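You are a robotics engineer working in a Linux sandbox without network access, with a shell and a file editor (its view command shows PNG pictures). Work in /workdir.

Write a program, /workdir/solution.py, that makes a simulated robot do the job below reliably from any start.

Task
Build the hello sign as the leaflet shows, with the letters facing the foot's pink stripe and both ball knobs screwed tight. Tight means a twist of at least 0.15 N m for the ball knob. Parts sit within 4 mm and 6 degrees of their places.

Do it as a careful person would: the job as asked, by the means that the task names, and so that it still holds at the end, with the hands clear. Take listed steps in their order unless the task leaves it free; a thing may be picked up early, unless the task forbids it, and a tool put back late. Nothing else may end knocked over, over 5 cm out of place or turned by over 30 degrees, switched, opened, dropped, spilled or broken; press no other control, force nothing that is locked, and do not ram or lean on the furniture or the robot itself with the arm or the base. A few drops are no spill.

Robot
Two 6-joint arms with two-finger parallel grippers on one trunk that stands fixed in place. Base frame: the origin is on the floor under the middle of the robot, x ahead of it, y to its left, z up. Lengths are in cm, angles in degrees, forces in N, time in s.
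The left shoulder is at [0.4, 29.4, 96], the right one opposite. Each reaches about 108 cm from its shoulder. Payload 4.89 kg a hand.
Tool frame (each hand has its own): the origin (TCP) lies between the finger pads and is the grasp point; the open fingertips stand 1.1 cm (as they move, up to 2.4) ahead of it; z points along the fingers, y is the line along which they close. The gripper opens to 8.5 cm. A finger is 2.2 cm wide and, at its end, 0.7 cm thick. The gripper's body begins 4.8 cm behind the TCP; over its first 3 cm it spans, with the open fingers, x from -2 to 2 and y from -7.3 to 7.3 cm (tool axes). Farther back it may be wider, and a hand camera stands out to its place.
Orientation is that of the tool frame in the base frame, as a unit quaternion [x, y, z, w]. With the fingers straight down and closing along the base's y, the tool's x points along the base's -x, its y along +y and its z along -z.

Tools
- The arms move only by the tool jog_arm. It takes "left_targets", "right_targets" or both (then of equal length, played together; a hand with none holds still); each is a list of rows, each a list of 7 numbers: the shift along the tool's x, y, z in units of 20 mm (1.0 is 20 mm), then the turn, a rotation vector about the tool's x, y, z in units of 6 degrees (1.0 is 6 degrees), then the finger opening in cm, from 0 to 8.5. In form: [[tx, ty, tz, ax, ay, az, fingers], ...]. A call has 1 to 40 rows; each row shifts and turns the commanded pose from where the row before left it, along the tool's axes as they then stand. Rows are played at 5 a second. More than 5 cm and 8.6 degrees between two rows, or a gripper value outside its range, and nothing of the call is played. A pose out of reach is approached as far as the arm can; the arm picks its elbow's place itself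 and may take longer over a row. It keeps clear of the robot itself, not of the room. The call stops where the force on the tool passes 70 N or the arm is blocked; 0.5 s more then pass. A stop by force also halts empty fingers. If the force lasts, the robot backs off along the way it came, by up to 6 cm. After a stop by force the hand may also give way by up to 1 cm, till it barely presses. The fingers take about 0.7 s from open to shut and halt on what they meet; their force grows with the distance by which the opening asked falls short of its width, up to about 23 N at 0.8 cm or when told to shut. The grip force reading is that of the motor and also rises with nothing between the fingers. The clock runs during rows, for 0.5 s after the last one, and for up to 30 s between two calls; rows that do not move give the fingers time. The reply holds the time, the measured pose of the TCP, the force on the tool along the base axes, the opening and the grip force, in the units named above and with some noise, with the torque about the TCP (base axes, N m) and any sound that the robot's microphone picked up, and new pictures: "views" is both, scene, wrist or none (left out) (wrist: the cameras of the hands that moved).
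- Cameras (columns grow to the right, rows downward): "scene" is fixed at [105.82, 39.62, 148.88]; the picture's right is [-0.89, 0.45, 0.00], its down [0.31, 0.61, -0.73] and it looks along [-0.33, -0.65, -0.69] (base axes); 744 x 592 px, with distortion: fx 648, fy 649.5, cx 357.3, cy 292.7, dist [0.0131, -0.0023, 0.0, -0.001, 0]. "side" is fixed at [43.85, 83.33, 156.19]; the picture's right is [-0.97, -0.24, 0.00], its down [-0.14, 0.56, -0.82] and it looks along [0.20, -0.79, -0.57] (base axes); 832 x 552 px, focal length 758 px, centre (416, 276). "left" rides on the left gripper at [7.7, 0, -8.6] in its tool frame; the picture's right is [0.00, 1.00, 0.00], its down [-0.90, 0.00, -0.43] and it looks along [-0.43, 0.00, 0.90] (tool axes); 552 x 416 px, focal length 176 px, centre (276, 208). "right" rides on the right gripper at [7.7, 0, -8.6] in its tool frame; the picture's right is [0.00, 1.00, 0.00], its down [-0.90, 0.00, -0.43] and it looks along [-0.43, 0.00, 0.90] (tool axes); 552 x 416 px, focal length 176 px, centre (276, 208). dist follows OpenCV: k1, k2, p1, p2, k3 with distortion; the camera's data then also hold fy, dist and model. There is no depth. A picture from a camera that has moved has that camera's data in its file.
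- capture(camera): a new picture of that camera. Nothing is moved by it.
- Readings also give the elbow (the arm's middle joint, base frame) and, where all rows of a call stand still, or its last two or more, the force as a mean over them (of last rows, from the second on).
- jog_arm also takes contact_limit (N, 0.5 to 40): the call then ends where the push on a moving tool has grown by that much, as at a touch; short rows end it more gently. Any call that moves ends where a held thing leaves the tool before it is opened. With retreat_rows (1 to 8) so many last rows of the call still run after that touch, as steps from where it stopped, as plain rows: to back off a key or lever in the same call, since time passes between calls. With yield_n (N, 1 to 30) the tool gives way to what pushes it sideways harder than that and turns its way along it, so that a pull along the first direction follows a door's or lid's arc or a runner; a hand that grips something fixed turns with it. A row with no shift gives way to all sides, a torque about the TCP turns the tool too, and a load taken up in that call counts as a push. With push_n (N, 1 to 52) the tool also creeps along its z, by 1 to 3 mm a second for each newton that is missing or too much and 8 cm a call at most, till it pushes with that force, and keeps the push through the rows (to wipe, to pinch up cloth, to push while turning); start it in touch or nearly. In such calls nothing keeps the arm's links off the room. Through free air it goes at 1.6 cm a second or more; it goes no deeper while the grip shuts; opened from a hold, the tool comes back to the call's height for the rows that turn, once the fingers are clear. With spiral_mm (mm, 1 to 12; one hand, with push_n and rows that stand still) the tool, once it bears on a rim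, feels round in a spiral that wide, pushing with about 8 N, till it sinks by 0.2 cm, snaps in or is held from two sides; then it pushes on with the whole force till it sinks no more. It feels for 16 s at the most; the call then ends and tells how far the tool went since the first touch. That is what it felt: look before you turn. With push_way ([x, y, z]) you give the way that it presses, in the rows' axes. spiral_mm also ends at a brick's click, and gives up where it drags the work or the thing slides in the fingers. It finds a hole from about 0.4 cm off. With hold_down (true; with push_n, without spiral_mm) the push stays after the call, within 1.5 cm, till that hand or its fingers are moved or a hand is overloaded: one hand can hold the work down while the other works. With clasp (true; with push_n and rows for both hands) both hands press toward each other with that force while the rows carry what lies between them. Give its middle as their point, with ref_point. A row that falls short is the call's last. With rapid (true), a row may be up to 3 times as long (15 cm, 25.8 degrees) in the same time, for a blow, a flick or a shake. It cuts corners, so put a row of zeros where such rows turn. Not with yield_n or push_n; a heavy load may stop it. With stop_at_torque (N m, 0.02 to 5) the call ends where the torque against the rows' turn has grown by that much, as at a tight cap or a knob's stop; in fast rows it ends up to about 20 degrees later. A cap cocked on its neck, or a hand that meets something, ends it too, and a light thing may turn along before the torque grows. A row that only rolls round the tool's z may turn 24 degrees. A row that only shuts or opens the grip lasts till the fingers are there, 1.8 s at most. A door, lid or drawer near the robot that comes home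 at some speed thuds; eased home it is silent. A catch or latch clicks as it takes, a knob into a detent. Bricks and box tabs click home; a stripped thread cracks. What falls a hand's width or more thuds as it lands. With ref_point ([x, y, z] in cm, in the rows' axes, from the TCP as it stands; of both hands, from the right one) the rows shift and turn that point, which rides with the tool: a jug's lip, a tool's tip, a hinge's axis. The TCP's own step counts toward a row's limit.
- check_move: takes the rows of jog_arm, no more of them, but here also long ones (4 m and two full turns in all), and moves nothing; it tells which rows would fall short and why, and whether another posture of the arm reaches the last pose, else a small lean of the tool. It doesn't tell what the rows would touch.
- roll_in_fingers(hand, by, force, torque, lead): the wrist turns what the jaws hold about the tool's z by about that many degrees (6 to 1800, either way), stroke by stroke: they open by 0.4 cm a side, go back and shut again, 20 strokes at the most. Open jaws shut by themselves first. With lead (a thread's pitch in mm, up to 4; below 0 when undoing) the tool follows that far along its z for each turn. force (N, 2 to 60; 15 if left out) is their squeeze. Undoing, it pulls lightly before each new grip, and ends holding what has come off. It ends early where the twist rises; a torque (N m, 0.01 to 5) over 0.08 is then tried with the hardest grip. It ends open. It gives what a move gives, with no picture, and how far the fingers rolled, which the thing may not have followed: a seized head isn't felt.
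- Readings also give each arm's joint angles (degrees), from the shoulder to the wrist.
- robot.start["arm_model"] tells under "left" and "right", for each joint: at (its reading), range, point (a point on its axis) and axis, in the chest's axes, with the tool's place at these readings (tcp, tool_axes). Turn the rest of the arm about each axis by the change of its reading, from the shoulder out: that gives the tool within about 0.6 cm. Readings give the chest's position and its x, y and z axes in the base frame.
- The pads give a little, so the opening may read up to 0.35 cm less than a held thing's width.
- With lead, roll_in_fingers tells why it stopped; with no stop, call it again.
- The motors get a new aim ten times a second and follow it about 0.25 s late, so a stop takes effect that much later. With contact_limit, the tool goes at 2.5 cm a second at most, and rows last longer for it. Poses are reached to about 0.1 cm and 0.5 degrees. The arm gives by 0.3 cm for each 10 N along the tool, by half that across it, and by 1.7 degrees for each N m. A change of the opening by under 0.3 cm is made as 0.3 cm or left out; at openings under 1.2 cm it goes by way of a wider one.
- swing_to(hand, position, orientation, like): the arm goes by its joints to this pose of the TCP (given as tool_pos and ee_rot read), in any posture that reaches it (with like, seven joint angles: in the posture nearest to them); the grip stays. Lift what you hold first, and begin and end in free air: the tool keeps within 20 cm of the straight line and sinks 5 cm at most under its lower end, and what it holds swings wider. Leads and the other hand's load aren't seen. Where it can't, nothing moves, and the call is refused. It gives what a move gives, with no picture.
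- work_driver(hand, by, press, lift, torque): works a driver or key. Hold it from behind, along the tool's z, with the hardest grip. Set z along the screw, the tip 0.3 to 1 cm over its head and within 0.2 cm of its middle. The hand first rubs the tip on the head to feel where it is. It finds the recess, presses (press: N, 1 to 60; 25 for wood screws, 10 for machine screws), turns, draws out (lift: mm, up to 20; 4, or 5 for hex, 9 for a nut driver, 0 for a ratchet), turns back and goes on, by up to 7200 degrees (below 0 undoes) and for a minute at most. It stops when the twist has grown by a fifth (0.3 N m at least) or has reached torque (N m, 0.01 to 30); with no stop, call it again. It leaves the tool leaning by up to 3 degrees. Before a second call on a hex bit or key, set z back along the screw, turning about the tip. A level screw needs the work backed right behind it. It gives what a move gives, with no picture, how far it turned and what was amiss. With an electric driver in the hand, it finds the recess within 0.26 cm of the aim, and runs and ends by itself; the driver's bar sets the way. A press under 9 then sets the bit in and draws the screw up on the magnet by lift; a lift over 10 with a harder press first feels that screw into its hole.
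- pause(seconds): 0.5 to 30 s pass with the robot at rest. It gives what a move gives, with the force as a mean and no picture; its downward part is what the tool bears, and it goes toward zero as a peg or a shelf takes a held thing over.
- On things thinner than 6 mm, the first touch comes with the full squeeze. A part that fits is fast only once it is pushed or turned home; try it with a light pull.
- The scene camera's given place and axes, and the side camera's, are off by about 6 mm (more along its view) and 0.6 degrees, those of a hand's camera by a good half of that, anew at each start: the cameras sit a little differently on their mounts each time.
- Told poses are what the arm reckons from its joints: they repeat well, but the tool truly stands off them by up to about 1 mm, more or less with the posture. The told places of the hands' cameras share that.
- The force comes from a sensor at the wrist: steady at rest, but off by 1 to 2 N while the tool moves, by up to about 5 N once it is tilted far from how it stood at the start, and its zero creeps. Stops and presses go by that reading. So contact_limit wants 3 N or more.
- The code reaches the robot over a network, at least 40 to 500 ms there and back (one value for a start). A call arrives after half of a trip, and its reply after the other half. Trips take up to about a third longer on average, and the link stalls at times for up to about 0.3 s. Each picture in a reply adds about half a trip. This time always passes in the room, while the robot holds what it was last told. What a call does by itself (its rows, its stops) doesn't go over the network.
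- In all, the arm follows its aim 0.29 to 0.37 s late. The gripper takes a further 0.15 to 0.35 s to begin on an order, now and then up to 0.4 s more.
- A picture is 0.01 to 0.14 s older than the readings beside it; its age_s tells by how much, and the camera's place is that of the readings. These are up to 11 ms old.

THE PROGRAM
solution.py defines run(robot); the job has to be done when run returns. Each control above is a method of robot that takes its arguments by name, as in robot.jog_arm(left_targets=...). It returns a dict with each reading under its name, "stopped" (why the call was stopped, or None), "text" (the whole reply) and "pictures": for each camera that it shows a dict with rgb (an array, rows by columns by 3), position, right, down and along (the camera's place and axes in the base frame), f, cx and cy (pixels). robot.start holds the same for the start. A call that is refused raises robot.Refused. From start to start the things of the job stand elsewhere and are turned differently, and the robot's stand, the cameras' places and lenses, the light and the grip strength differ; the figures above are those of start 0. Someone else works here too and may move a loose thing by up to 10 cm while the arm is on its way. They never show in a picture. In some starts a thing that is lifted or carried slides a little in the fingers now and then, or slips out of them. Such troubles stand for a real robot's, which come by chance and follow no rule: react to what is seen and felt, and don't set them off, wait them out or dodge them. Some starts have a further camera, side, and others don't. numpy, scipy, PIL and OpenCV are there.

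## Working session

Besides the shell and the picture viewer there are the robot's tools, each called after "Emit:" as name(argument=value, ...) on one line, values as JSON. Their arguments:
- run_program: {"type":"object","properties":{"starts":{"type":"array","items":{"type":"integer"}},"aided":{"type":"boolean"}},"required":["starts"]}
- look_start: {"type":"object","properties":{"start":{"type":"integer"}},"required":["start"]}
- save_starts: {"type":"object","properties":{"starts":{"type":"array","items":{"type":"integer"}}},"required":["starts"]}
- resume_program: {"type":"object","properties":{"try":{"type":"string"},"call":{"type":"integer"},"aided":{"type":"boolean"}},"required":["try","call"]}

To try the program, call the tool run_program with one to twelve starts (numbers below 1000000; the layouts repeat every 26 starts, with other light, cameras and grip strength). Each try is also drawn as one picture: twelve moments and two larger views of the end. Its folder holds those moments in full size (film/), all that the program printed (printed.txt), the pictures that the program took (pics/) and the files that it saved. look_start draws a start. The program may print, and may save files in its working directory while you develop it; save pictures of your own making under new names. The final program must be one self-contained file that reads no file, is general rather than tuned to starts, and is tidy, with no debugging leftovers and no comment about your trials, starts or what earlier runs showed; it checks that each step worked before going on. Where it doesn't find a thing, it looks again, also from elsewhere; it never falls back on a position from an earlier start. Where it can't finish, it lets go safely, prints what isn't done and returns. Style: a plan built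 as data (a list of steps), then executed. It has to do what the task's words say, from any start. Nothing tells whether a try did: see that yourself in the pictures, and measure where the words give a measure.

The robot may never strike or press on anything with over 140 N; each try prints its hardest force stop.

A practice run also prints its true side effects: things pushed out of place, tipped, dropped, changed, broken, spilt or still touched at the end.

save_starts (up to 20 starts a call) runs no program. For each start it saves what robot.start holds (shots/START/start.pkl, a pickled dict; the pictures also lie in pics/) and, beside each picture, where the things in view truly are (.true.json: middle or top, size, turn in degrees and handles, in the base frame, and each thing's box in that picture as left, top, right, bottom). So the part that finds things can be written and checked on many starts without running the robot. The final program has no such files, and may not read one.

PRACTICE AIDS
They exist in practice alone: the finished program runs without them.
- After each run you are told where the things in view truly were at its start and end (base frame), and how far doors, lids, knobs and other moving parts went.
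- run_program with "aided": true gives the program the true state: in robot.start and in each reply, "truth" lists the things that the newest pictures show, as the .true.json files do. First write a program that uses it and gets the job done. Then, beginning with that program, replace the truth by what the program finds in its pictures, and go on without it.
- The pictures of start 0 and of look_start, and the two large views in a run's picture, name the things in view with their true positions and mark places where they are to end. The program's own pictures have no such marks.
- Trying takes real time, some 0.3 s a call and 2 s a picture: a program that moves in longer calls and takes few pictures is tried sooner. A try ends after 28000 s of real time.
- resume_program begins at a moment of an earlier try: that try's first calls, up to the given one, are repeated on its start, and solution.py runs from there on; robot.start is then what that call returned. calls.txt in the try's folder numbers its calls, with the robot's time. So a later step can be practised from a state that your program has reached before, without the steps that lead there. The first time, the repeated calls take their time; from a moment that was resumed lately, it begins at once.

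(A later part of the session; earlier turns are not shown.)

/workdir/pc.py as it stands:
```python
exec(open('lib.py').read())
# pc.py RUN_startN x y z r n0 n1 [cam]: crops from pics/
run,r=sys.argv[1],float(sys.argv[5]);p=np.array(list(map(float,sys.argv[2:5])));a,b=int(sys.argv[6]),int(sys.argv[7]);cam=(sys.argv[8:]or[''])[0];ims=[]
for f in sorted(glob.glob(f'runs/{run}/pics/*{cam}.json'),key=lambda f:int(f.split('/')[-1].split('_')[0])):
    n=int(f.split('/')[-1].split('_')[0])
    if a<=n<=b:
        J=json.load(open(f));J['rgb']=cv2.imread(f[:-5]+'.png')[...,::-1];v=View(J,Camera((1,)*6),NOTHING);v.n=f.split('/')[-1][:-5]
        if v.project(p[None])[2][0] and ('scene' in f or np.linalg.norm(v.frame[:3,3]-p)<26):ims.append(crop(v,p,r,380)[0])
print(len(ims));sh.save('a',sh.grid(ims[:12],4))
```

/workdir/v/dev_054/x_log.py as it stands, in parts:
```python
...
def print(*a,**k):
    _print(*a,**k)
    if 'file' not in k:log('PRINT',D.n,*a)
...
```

View /workdir/v/c1048.png

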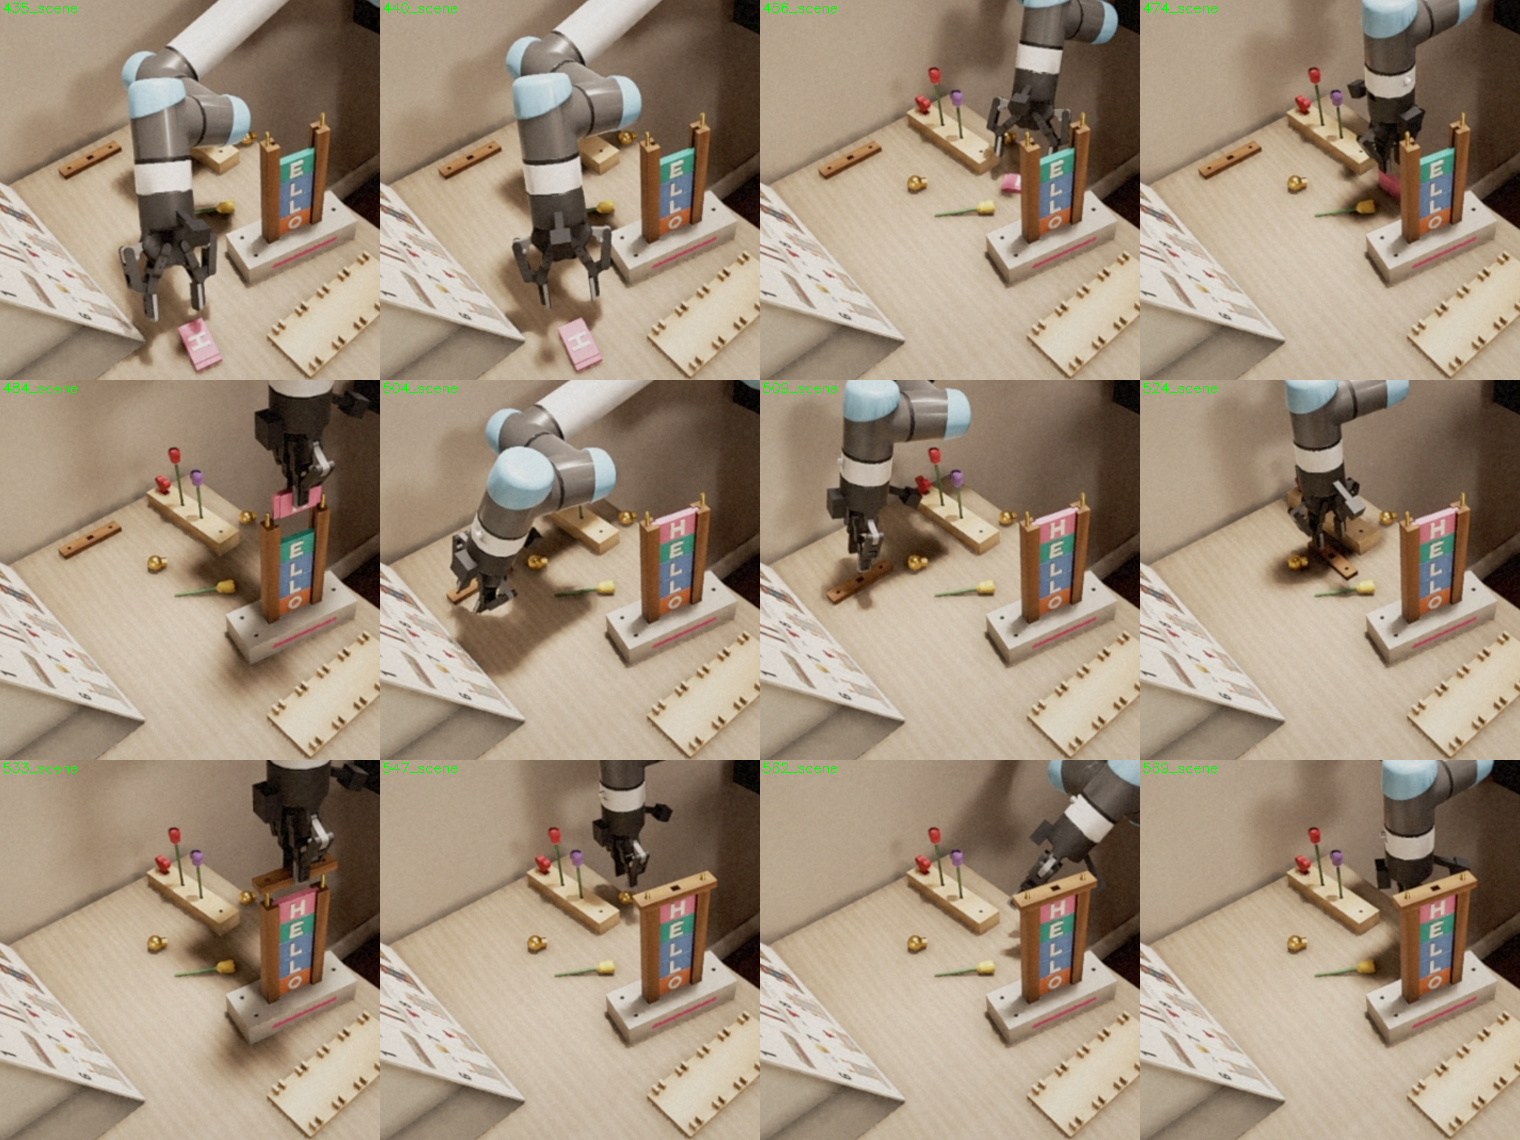

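View /workdir/v/c1051.png

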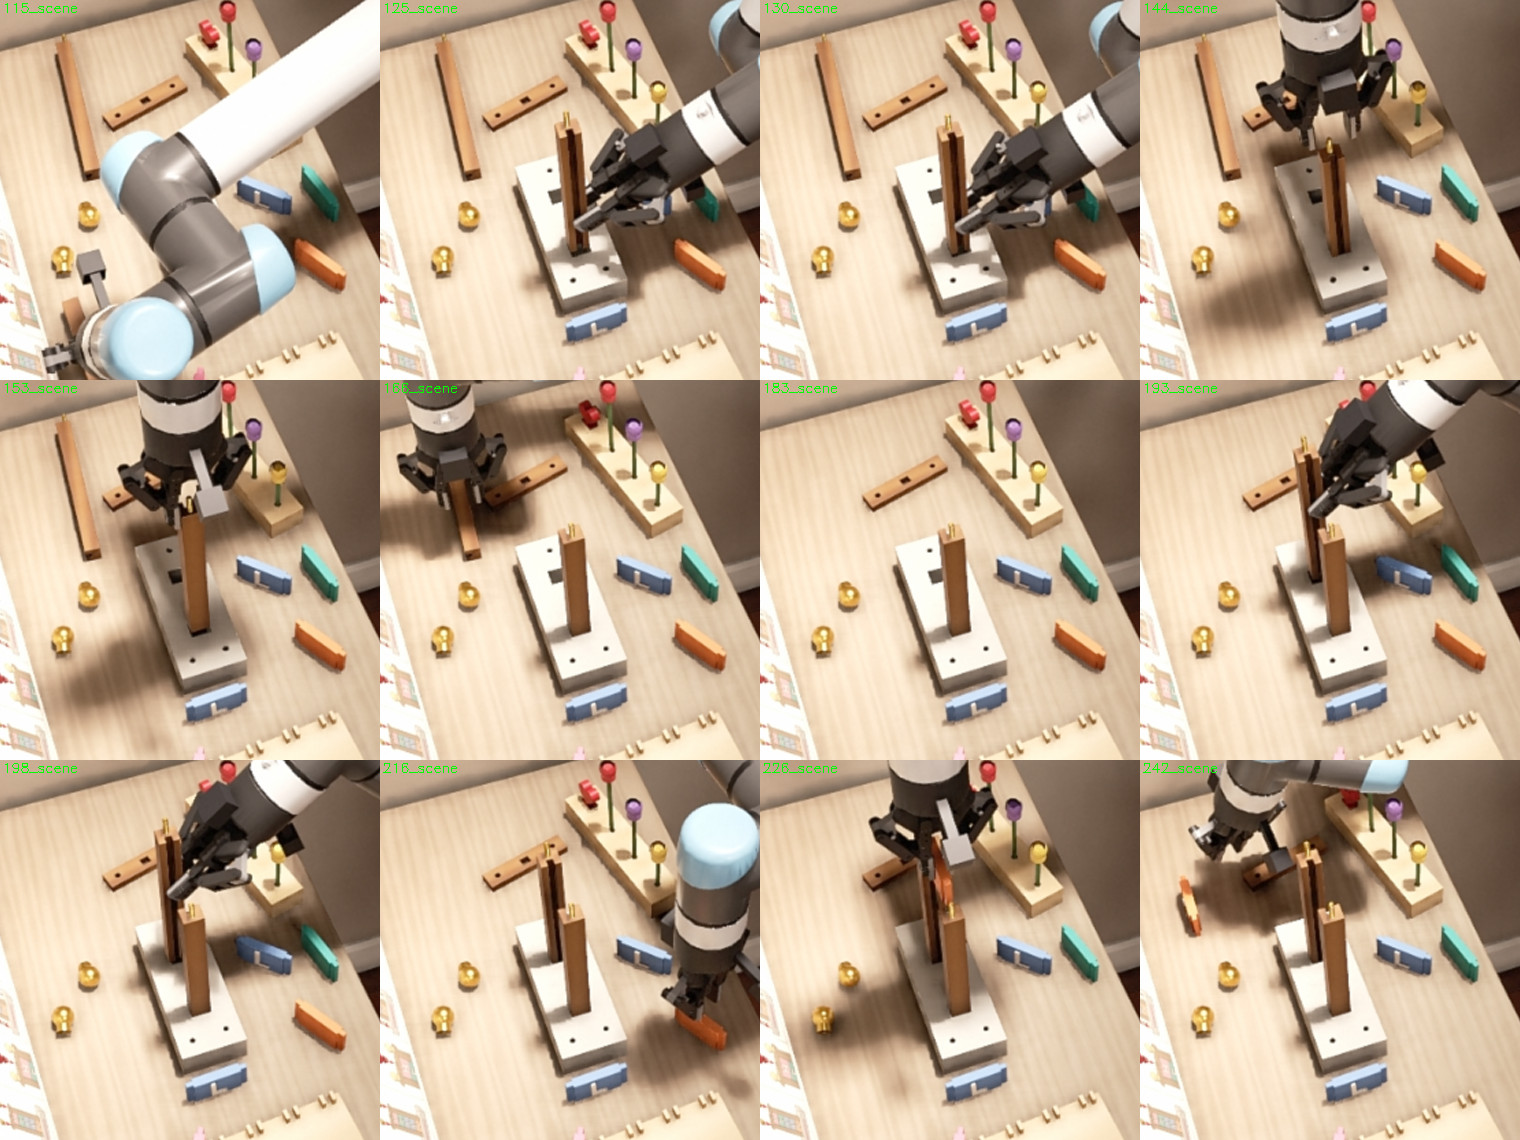

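```bash
cd /workdir && sed -n 1,30p solution.py; echo ...; sed -n 2225,2327p solution.py; grep -n -i "truth\|open(\|pickle\|imwrite\|start [0-9]\|trial\|debug\|TODO" solution.py
```

```text
"""Builds the HELLO sign.

Lengths are in cm and angles in degrees. A pose is a 4 x 4 matrix in the base frame.
"""
import collections
import contextlib
import functools
import itertools
from dataclasses import astuple, dataclass, field

import cv2
import numpy as np
from scipy.ndimage import map_coordinates
from scipy.spatial import ConvexHull
from scipy.spatial.transform import Rotation


# ---------------------------------------------------------------- geometry

X, Y, Z = np.eye(3)


def unit(v):
    v = np.asarray(v, float)
    return v / np.maximum(np.linalg.norm(v, axis=-1, keepdims=True), 1e-12)


def pose(place=(0, 0, 0), axes=None):
    place = np.asarray(place, float)
    axes = np.eye(3) if axes is None else np.asarray(axes, float)
...
        self.sightings[part] += 1
        return (self.post_tops(views) if mouth[2, 3] > POST_TOP and self.sightings[part] % 2 else host.pose) @ mouth

    def enter(self, part, host, mouth, probe):
        """Brings the part `probe` deep into the mouth of its seat: by sight, and where that is not enough by feel."""
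        hops, rounds = FEELING[part.kind]
        for count, push in rounds:
            found = self.mover.feel_in(self.sight(part, host, mouth), probe, hops, count, push)
            if found is not None:
                self.mover.hold = self.mover.hold @ inverse(found) @ host.pose @ mouth
                return
        host.sure = False
        raise Trouble(f"the {part.kind.name} does not find its way in")

    def screw(self, knob, seat):
        """Turns a knob that has caught its stud till it is tight, with the hand kept over its seat."""
        knob.pose, self.handling = seat, None
        try:
            for _ in range(6):
                stopped = self.arm.call("roll_in_fingers", hand=self.arm.side, by=720, force=15, lead=1.0, torque=TIGHT)
                self.mover.check_hold()
                if "torque asked for" in stopped:
                    return
                self.arm.opening = self.arm.gap
                self.arm.line(shift(*(seat - self.arm.tool)[:2, 3]) @ self.arm.tool)
            raise Trouble("the knob does not come tight")
        finally:
            self.mover.release()

    def screw_anew(self, knob, step):
        """Takes hold of a knob that is on its stud, and screws it tight."""
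        (seat,) = self.goals(step)
        (costs,), (poses,), _ = self.planner.prices(KNOB, [seat], self.bench.obstacles(knob))
        move = Move(costs.min(), costs.argmin(), poses[costs.argmin()], 0.0, seat, seat.pose, True)
        if not (np.isfinite(move.cost) and self.reach_for(knob, move)):
            raise Trouble("the hand cannot get at the knob")
        self.mover.take(knob, move, move.source)
        self.screw(knob, seat.pose)

    def withdraw(self, _=None):
        self.mover.park()

    # ---- when things go wrong

    def do(self, step, attempts=6):
        """Does a step; after trouble it frees the hand and tries again."""
        for attempt in range(1, attempts + 1):
            try:
                self.free_hand()
                return getattr(self, step.action)(step)
            except Exception as trouble:
                print(f"Trouble while trying to {step.title}: {trouble}.")
                if attempt == attempts:
                    raise

    def free_hand(self):
        """Draws back from a part that was being handled; if that is still held, sets it down on a free place."""
        if self.handling is None:
            return
        (part, origin, grasp), mover = self.handling, self.mover
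        self.mishaps[part, grasp] += 1
        self.eyes.views, part.sure = [], False
        if mover.part:
            part.pose = self.arm.tool @ mover.hold
        if not mover.holding:
            mover.part = self.handling = None
            self.arm.grip(max(self.arm.opening, self.arm.gap + PLAY / 2))
            self.arm.line(self.arm.tool @ shift(z=-RUN_IN), contact_limit=15)
            return
        mover.lift(self.bench.stance(part).rise)
        obstacles, here = self.bench.obstacles(part), part.pose[:2, 3]
        held = Grasps(inverse(mover.hold)[None], part.kind.grasps.widths[[grasp]], np.zeros(1))
        stances = [stance for stance in self.stopovers(part)
                   if np.linalg.norm(stance.pose[:2, 3] - here) > (1.5 if stance.host else 6)]
        moves = []
        if stances:
            costs, poses, _ = self.planner.prices(part.kind, stances, obstacles, grasps=held)
            moves = [Move(cost + 5 * bool(stance.host), grasp, None, 0, stance, target, False)
                     for cost, stance, target in zip(costs[:, 0], stances, poses[:, 0]) if np.isfinite(cost)]
        back = Move(0, grasp, None, 0, origin, origin.pose, False)
        for move in [*sorted(moves, key=lambda move: move.cost)[:4], back]:
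            if mover.convey(shift(z=move.stance.rise) @ move.target):
                self.put(part, move)
                part.sure = False
                return
        raise Trouble(f"there is no place for the {part.kind.name}")

    def give_up(self):
        """Sets down what is held and draws the hand back."""
        for action in (self.free_hand, self.mover.let_go, self.withdraw):
                action()


def run(robot):
    builder = Builder(robot, make_plan())
    try:
        while builder.todo:
            builder.do(builder.todo[0])
            builder.todo.pop(0)
    except Exception:
        builder.give_up()
        print("Not done:", "; ".join(step.title for step in builder.todo))
1934:        self.todo = list(plan)
1948:        return [step for step in self.todo if step.kind]
1974:            first = next(n for n, step in enumerate(self.todo) if step.kind is kind)
1975:            self.todo[first:first + 2] = sorted(self.todo[first:first + 2], key=lambda step: -np.linalg.norm(
2322:        while builder.todo:
2323:            builder.do(builder.todo[0])
2324:            builder.todo.pop(0)
2327:        print("Not done:", "; ".join(step.title for step in builder.todo))
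```

```bash
cd /workdir && python pc.py 057_start1048 85 -25 78 32 280 425 scene && cp v/a.png v/c1048.png; python pc.py 057_start1048 80 -32 78 22 131 280 scene && cp v/a.png v/c1048b.png
```

```text
12
13
```

View /workdir/v/c1048.png

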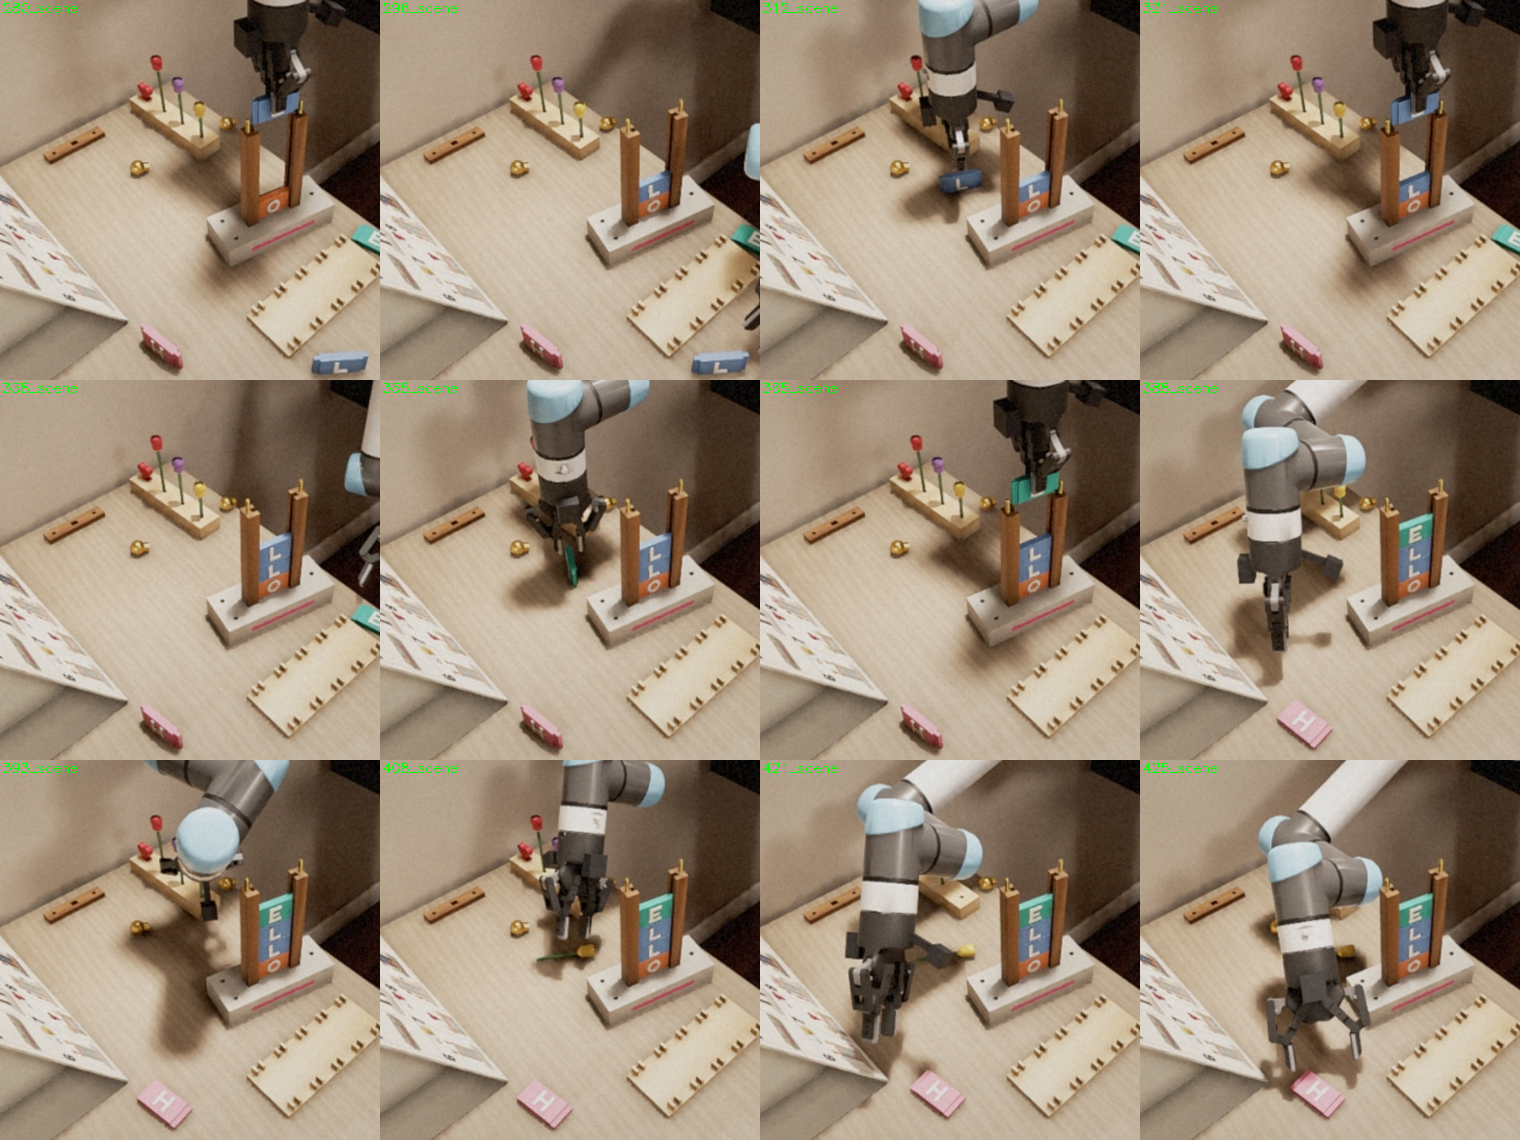

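```bash
cd /workdir && cat > tr57.py <<'EOF'
import glob,cv2,numpy as np,sys
s,a,b=sys.argv[1],int(sys.argv[2]),int(sys.argv[3])
fs=sorted(glob.glob(f'runs/057_start{s}/pics/*scene.png'),key=lambda f:int(f.split('/')[-1].split('_')[0]))
fs=[f for f in fs if a<=int(f.split('/')[-1].split('_')[0])<=b]
ims=[]
for f in fs[:20]:
    im=cv2.imread(f);h,w=im.shape[:2];im=cv2.resize(im[int(.25*h):int(.95*h),int(.12*w):int(.80*w)],(380,312));cv2.putText(im,f.split('/')[-1][:3],(3,14),0,.5,(0,255,0),1);ims.append(im)
while len(ims)%5:ims.append(np.zeros_like(ims[0]))
cv2.imwrite(f'v/t{s}.png',np.vstack([np.hstack(ims[i:i+5]) for i in range(0,len(ims),5)]));print(s,len(fs))
EOF
python tr57.py 1054 215 480; python tr57.py 1055 200 380; python tr57.py 1056 290 520
```

```text
1054 22
1055 13
1056 18
```

View /workdir/v/t1054.png

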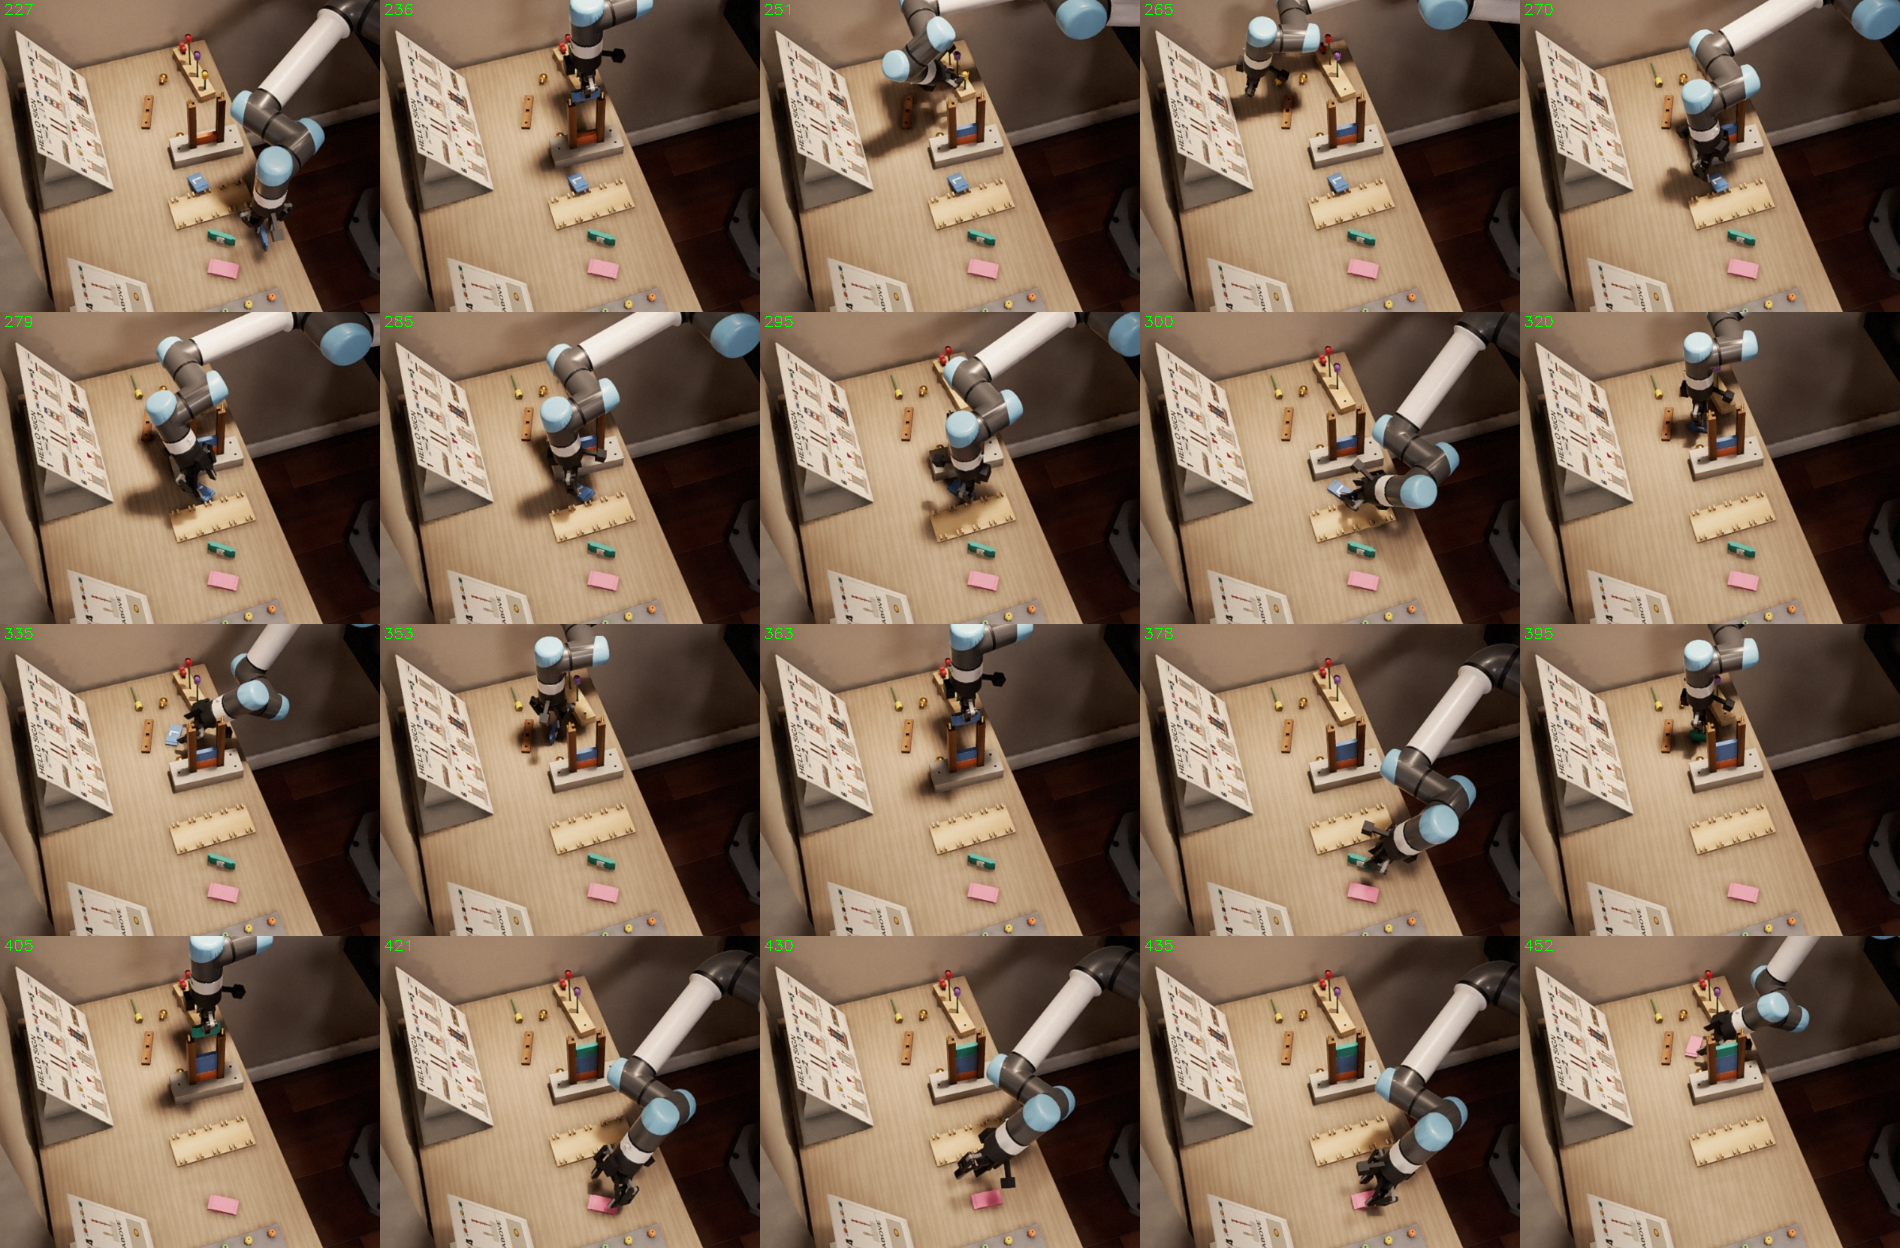

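View /workdir/v/t1055.png

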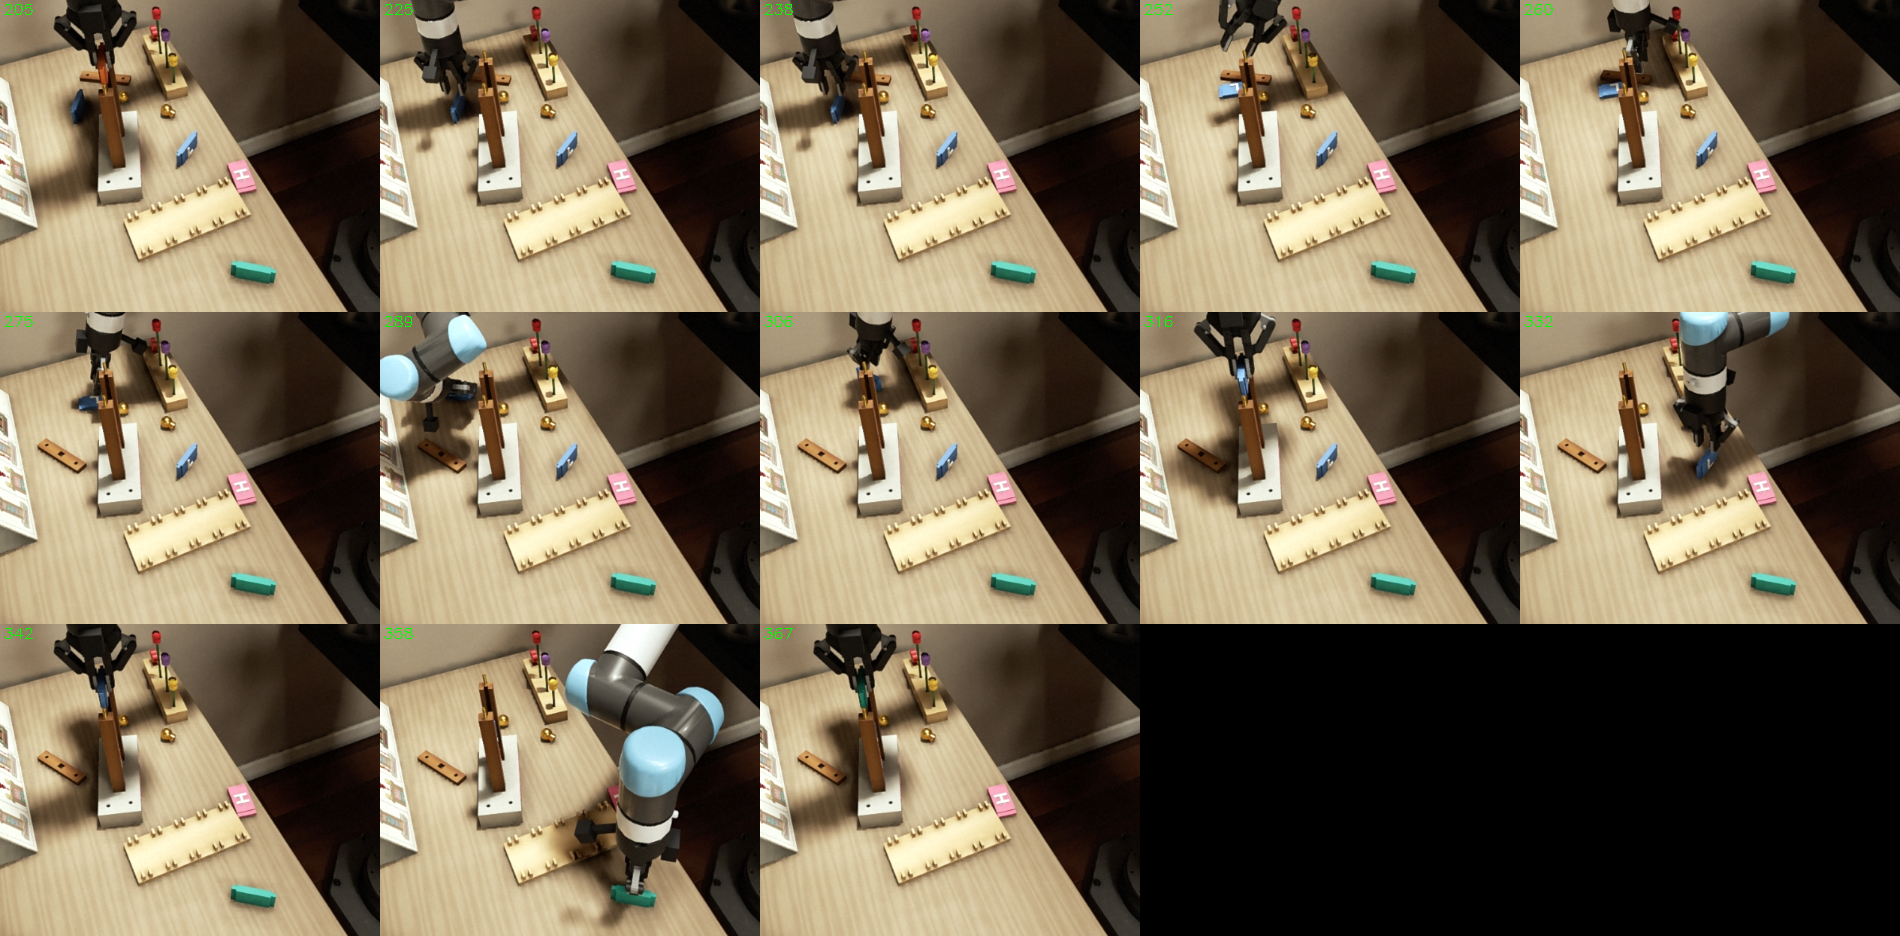

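View /workdir/v/t1056.png

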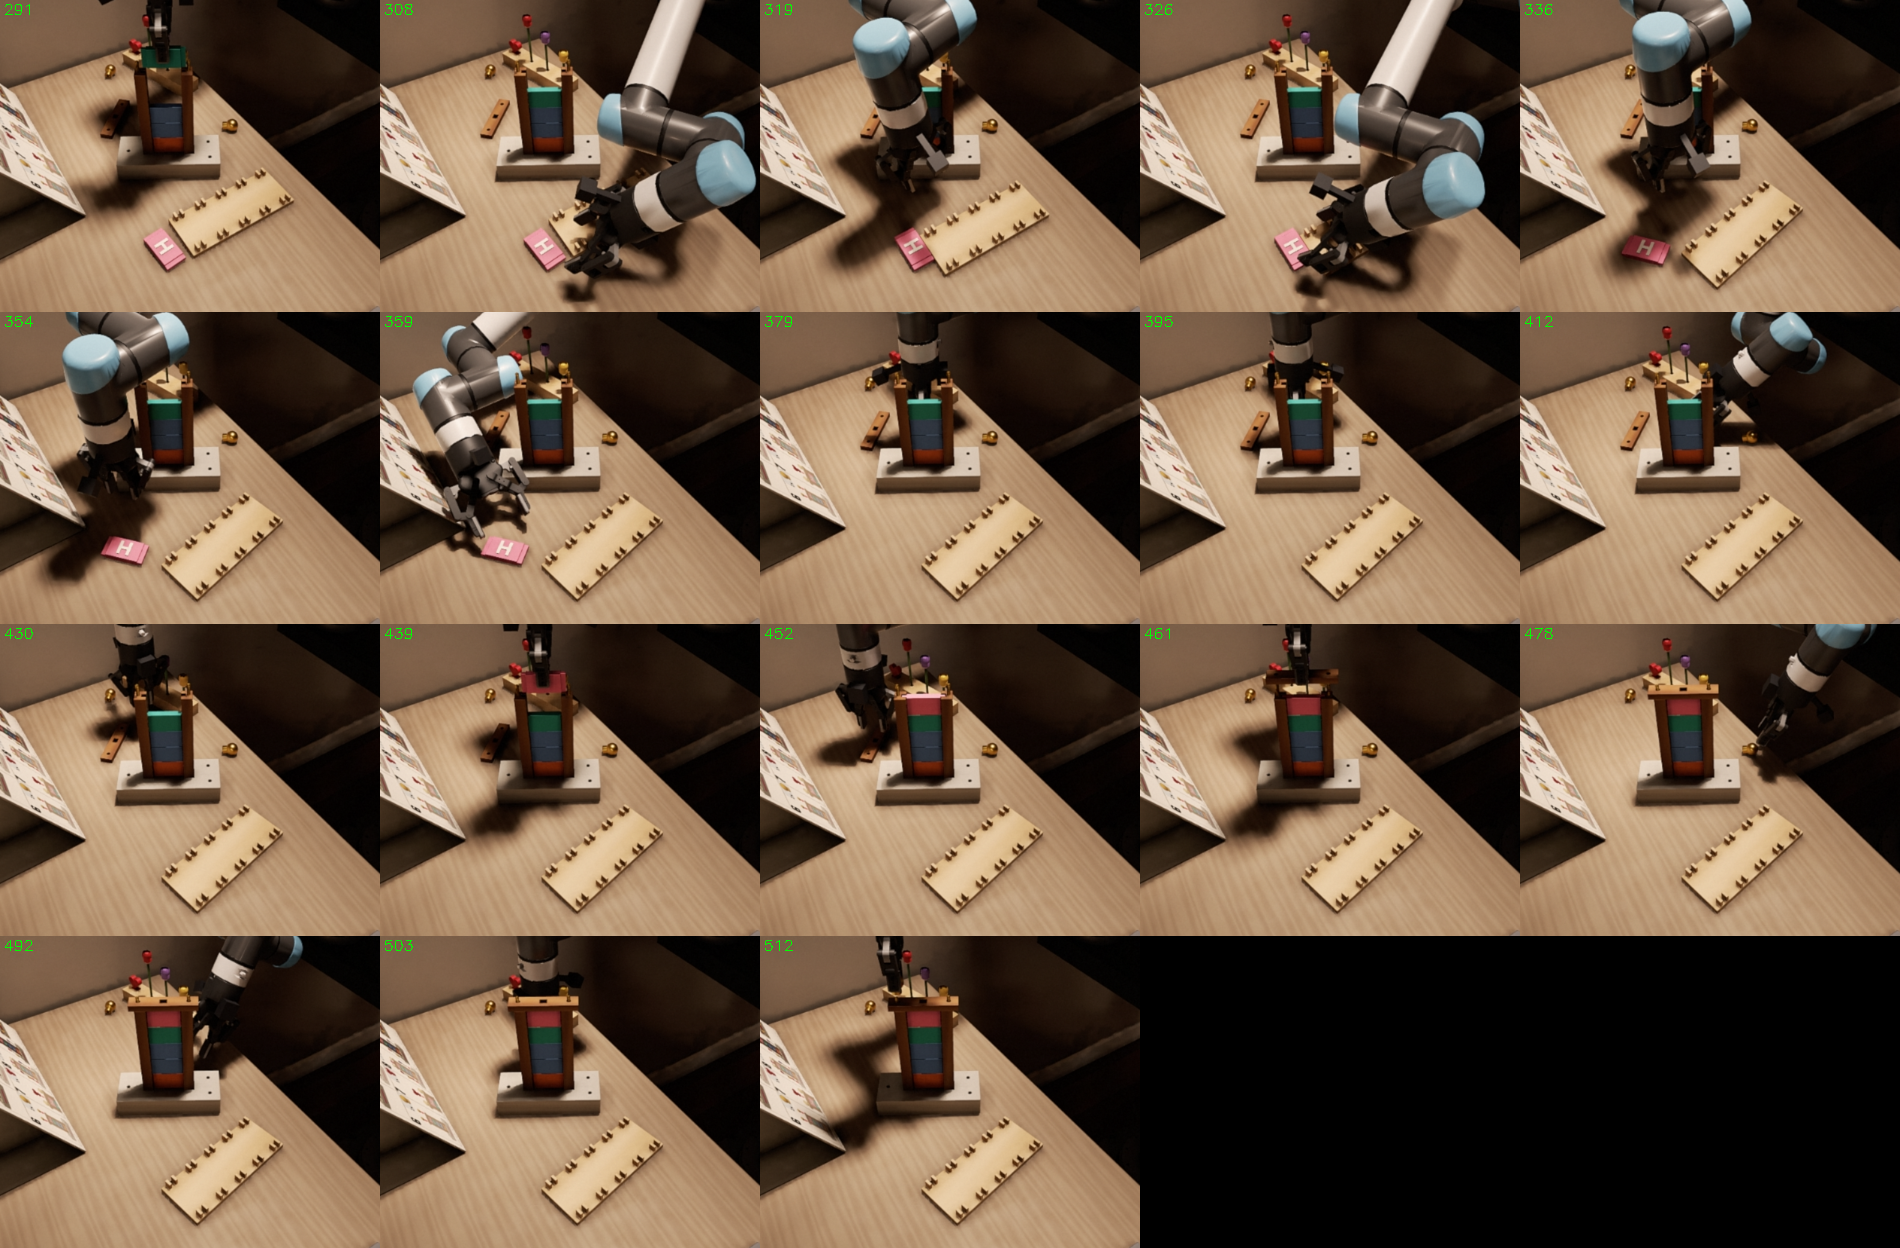

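```bash
cd /workdir && python - <<'EOF'
import numpy as np
E={
1047:((87.9,-27.8,92),[(87.8,-23.9,-88),(88.0,-31.8,92)],[(88.0,-27.8,92)]*5+[(87.9,-27.8,-87),(88.0,-27.8,92)],[(85.9,-36.0),(90.3,-35.6),(87.6,-19.7)],[(88.1,-32.1),(87.7,-23.5)]),
1048:((78.5,-13.6,167),[(82.4,-14.5,166),(74.7,-12.7,-14)],[(78.5,-13.5,167),(78.6,-13.5,167),(78.5,-13.6,-12),(78.5,-13.6,166)],[(85.9,-17.6),(86.6,-13.3),(70.6,-11.7)],[(82.7,-14.5),(74.4,-12.6)]),
1049:((71.7,-21.6,-131),[(74.3,-18.6,-132),(69.1,-24.7,47)],[(71.6,-21.5,-131),(71.6,-21.6,-130),(71.8,-21.7,-131),(71.7,-21.7,49)],[(78.6,-17.0),(75.2,-14.4),(66.6,-27.7)],[(68.8,-24.9),(74.6,-18.4)]),
1050:((85.1,-32.5,-89),[(85.0,-28.5,-89),(85.2,-36.5,90)],[(85.1,-32.5,91),(85.0,-32.5,-89),(85.2,-32.5,-88),(85.2,-32.5,92)],[(87.2,-24.6),(82.9,-24.8),(85.3,-40.5)],[(85.2,-36.8),(85.0,-28.2)]),
1051:((76.5,-30,-90),[(76.5,-26.1,-91),(76.5,-34.0,88)],[(76.4,-30,-90),(76.4,-30.1,-90),(76.5,-30.1,91),(76.5,-30.1,90)],[(78.7,-21.9),(74.4,-22.2),(76.4,-38.1)],[(76.5,-25.7),(76.5,-34.4)]),
1052:((68.5,-16.3,46),[(65.7,-19.2,44),(71.3,-13.5,-136)],[(68.6,-16.3,46),(68.6,-16.4,46),(68.5,-16.4,47)],[(61.4,-20.6),(64.5,-23.3),(74.2,-10.6)],[(71.5,-13.2),(65.5,-19.4)]),
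1053:((76.3,-29.4,-73),[(77.5,-33.2,106),(75.2,-25.6,-75)],[(76.2,-29.4,-74),(76.3,-29.4,107)],[(76.1,-21.2),(72.1,-22.5),(78.5,-37.0)],[(75.1,-25.3),(77.6,-33.5)]),
1054:((78.4,-16.4,-3),[(82.3,-16.6,176),(74.4,-16.3,-4)],[(78.4,-16.5,-2),(78.4,-16.5,178),(78.3,-16.5,-3)],[(70.4,-14.0),(70.5,-18.2),(86.5,-16.9)],[(74.1,-16.3),(82.7,-16.6)]),
1055:((79.5,-22.4,-107),[(80.6,-18.6,-108),(78.3,-26.2,72)],[(79.4,-22.3,-106),(79.5,-22.5,-106)],[(83.8,-15.4),(79.7,-14.3),(77.1,-30.0)],[(80.7,-18.2),(78.2,-26.5)]),
1056:((76.2,-15.8,-31),[(79.6,-17.8,149),(72.8,-13.7,-32)],[(76.1,-15.8,-31),(76.1,-15.8,149),(76.2,-15.8,150)],[(70.4,-9.9),(68.4,-13.6),(83.1,-19.9)],[(79.9,-18.0),(72.5,-13.5)])}
rows=[]
for s,(f,posts,mid,tul,kn) in E.items():
    a=np.radians(f[2]);R=np.array([[np.cos(a),np.sin(a)],[-np.sin(a),np.cos(a)]]);L=lambda p:(R@(np.array(p[:2])-f[:2]))
    ang=max(abs((p[2]-f[2]+90)%180-90) for p in posts+mid)
    print(s,'mid %.2f'%max(np.linalg.norm(L(p)) for p in mid),'ang',ang,'posts',[L(p).round(1).tolist() for p in posts],'tulips',[L(p).round(1).tolist() for p in tul],'knobs',[L(p).round(1).tolist() for p in kn])
EOF
grep -n "TULIP.*=\|HOLE\|^TIGHT" solution.py | head; for r in $(ls -d runs/*/ | sed 's/_start.*//' | sort -u); do d=$(ls -d ${r}_start* | head -1); echo "$r n=$(ls -d ${r}_start*|wc -l) $(md5sum < $d/solution.py | cut -c1-6) truth=$(grep -c truth $d/solution.py)"; done | tail -22; md5sum solution.py runs/057_start1047/solution.py
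```

```text
1047 mid 0.10 ang 1 posts [[3.9, -0.0], [-4.0, 0.0]] tulips [[-8.1, 2.3], [-7.9, -2.1], [8.1, 0.0]] knobs [[-4.3, -0.0], [4.3, 0.0]]
1048 mid 0.14 ang 1 posts [[-4.0, -0.0], [3.9, -0.0]] tulips [[-8.1, 2.2], [-7.8, -2.1], [8.1, -0.1]] knobs [[-4.3, -0.1], [4.2, -0.1]]
1049 mid 0.14 ang 2 posts [[-4.0, -0.0], [4.0, 0.1]] tulips [[-8.0, 2.2], [-7.7, -2.1], [7.9, 0.2]] knobs [[4.4, -0.0], [-4.3, 0.1]]
1050 mid 0.10 ang 1 posts [[-4.0, -0.0], [4.0, 0.0]] tulips [[-7.9, 2.2], [-7.7, -2.1], [8.0, 0.1]] knobs [[4.3, 0.0], [-4.3, -0.0]]
1051 mid 0.14 ang 2 posts [[-3.9, 0.0], [4.0, -0.0]] tulips [[-8.1, 2.2], [-7.8, -2.1], [8.1, -0.1]] knobs [[-4.3, 0.0], [4.4, -0.0]]
1052 mid 0.14 ang 2 posts [[-4.0, -0.0], [4.0, -0.1]] tulips [[-8.0, 2.1], [-7.8, -2.0], [8.1, -0.1]] knobs [[4.3, -0.0], [-4.3, 0.0]]
1053 mid 0.10 ang 2 posts [[4.0, 0.0], [-4.0, 0.1]] tulips [[-7.9, 2.2], [-7.8, -2.0], [7.9, -0.1]] knobs [[-4.3, 0.1], [4.3, 0.0]]
1054 mid 0.14 ang 1 posts [[3.9, 0.0], [-4.0, -0.1]] tulips [[-8.1, 2.0], [-7.8, -2.2], [8.1, -0.1]] knobs [[-4.3, -0.1], [4.3, 0.0]]
1055 mid 0.14 ang 1 posts [[-4.0, -0.1], [4.0, -0.0]] tulips [[-8.0, 2.1], [-7.8, -2.2], [8.0, -0.1]] knobs [[-4.4, -0.1], [4.3, -0.0]]
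1056 mid 0.10 ang 1 posts [[3.9, 0.0], [-4.0, 0.0]] tulips [[-8.0, 2.1], [-7.8, -2.1], [8.0, 0.0]] knobs [[4.3, 0.0], [-4.4, 0.1]]
420:STEM_HOLES = ((-7.8, -2.1), (-8, 2.1), (8, 0))      # for the yellow, the red and the purple tulip
426:         *[("dark", rings((x, y, 0), (4.01, 0.34), (4.02, 0.34))) for x, y in STEM_HOLES]),
430:BLOCK_HOLES = (-2.75, 2.75)
434:         *[("dark", rings((x, 0, 0), (3.21, 0.34), (3.22, 0.34))) for x in BLOCK_HOLES]),
548:TULIPS = RED_TULIP, PURPLE_TULIP, YELLOW_TULIP = (
1876:    tulips = zip((YELLOW_TULIP, RED_TULIP, PURPLE_TULIP), STEM_HOLES)
1909:TIGHT = 0.22        # N m
2043:            holes = [Stance(block.pose @ shift(x, 0, 0.6), 3.6, 1.0, block) for x in BLOCK_HOLES]
runs/034 n=1 60e640 truth=0
runs/035 n=1 87c75b truth=4
runs/036 n=3 db2c66 truth=4
runs/037 n=1 462205 truth=5
runs/038 n=4 67f4fc truth=4
runs/039 n=1 8106ce truth=4
runs/040 n=1 adf13d truth=4
runs/041 n=3 35dfb2 truth=5
runs/042 n=5 7249df truth=5
runs/043 n=6 131a1c truth=5
runs/044 n=1 e8cd55 truth=5
runs/045 n=1 955555 truth=5
runs/046 n=6 cafb7c truth=5
runs/047 n=6 2c5d8e truth=5
runs/048 n=1 a5ba36 truth=5
runs/049 n=12 5c1cd0 truth=0
runs/050 n=12 5c1cd0 truth=0
runs/051 n=1 06adc1 truth=6
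runs/052 n=1 7ac5cd truth=5
runs/053 n=12 43b6c4 truth=0
runs/055 n=12 e0898e truth=0
runs/057 n=10 9d4184 truth=0
9d4184af0d9ec4eb034e76559b56df6b  solution.py
9d4184af0d9ec4eb034e76559b56df6b  runs/057_start1047/solution.pybash: runs/003_start14/solution.py: No such file or directory
grep: runs/003_start14/solution.py: No such file or directory
bash: runs/011_start0/solution.py: No such file or directory
grep: runs/011_start0/solution.py: No such file or directory
```

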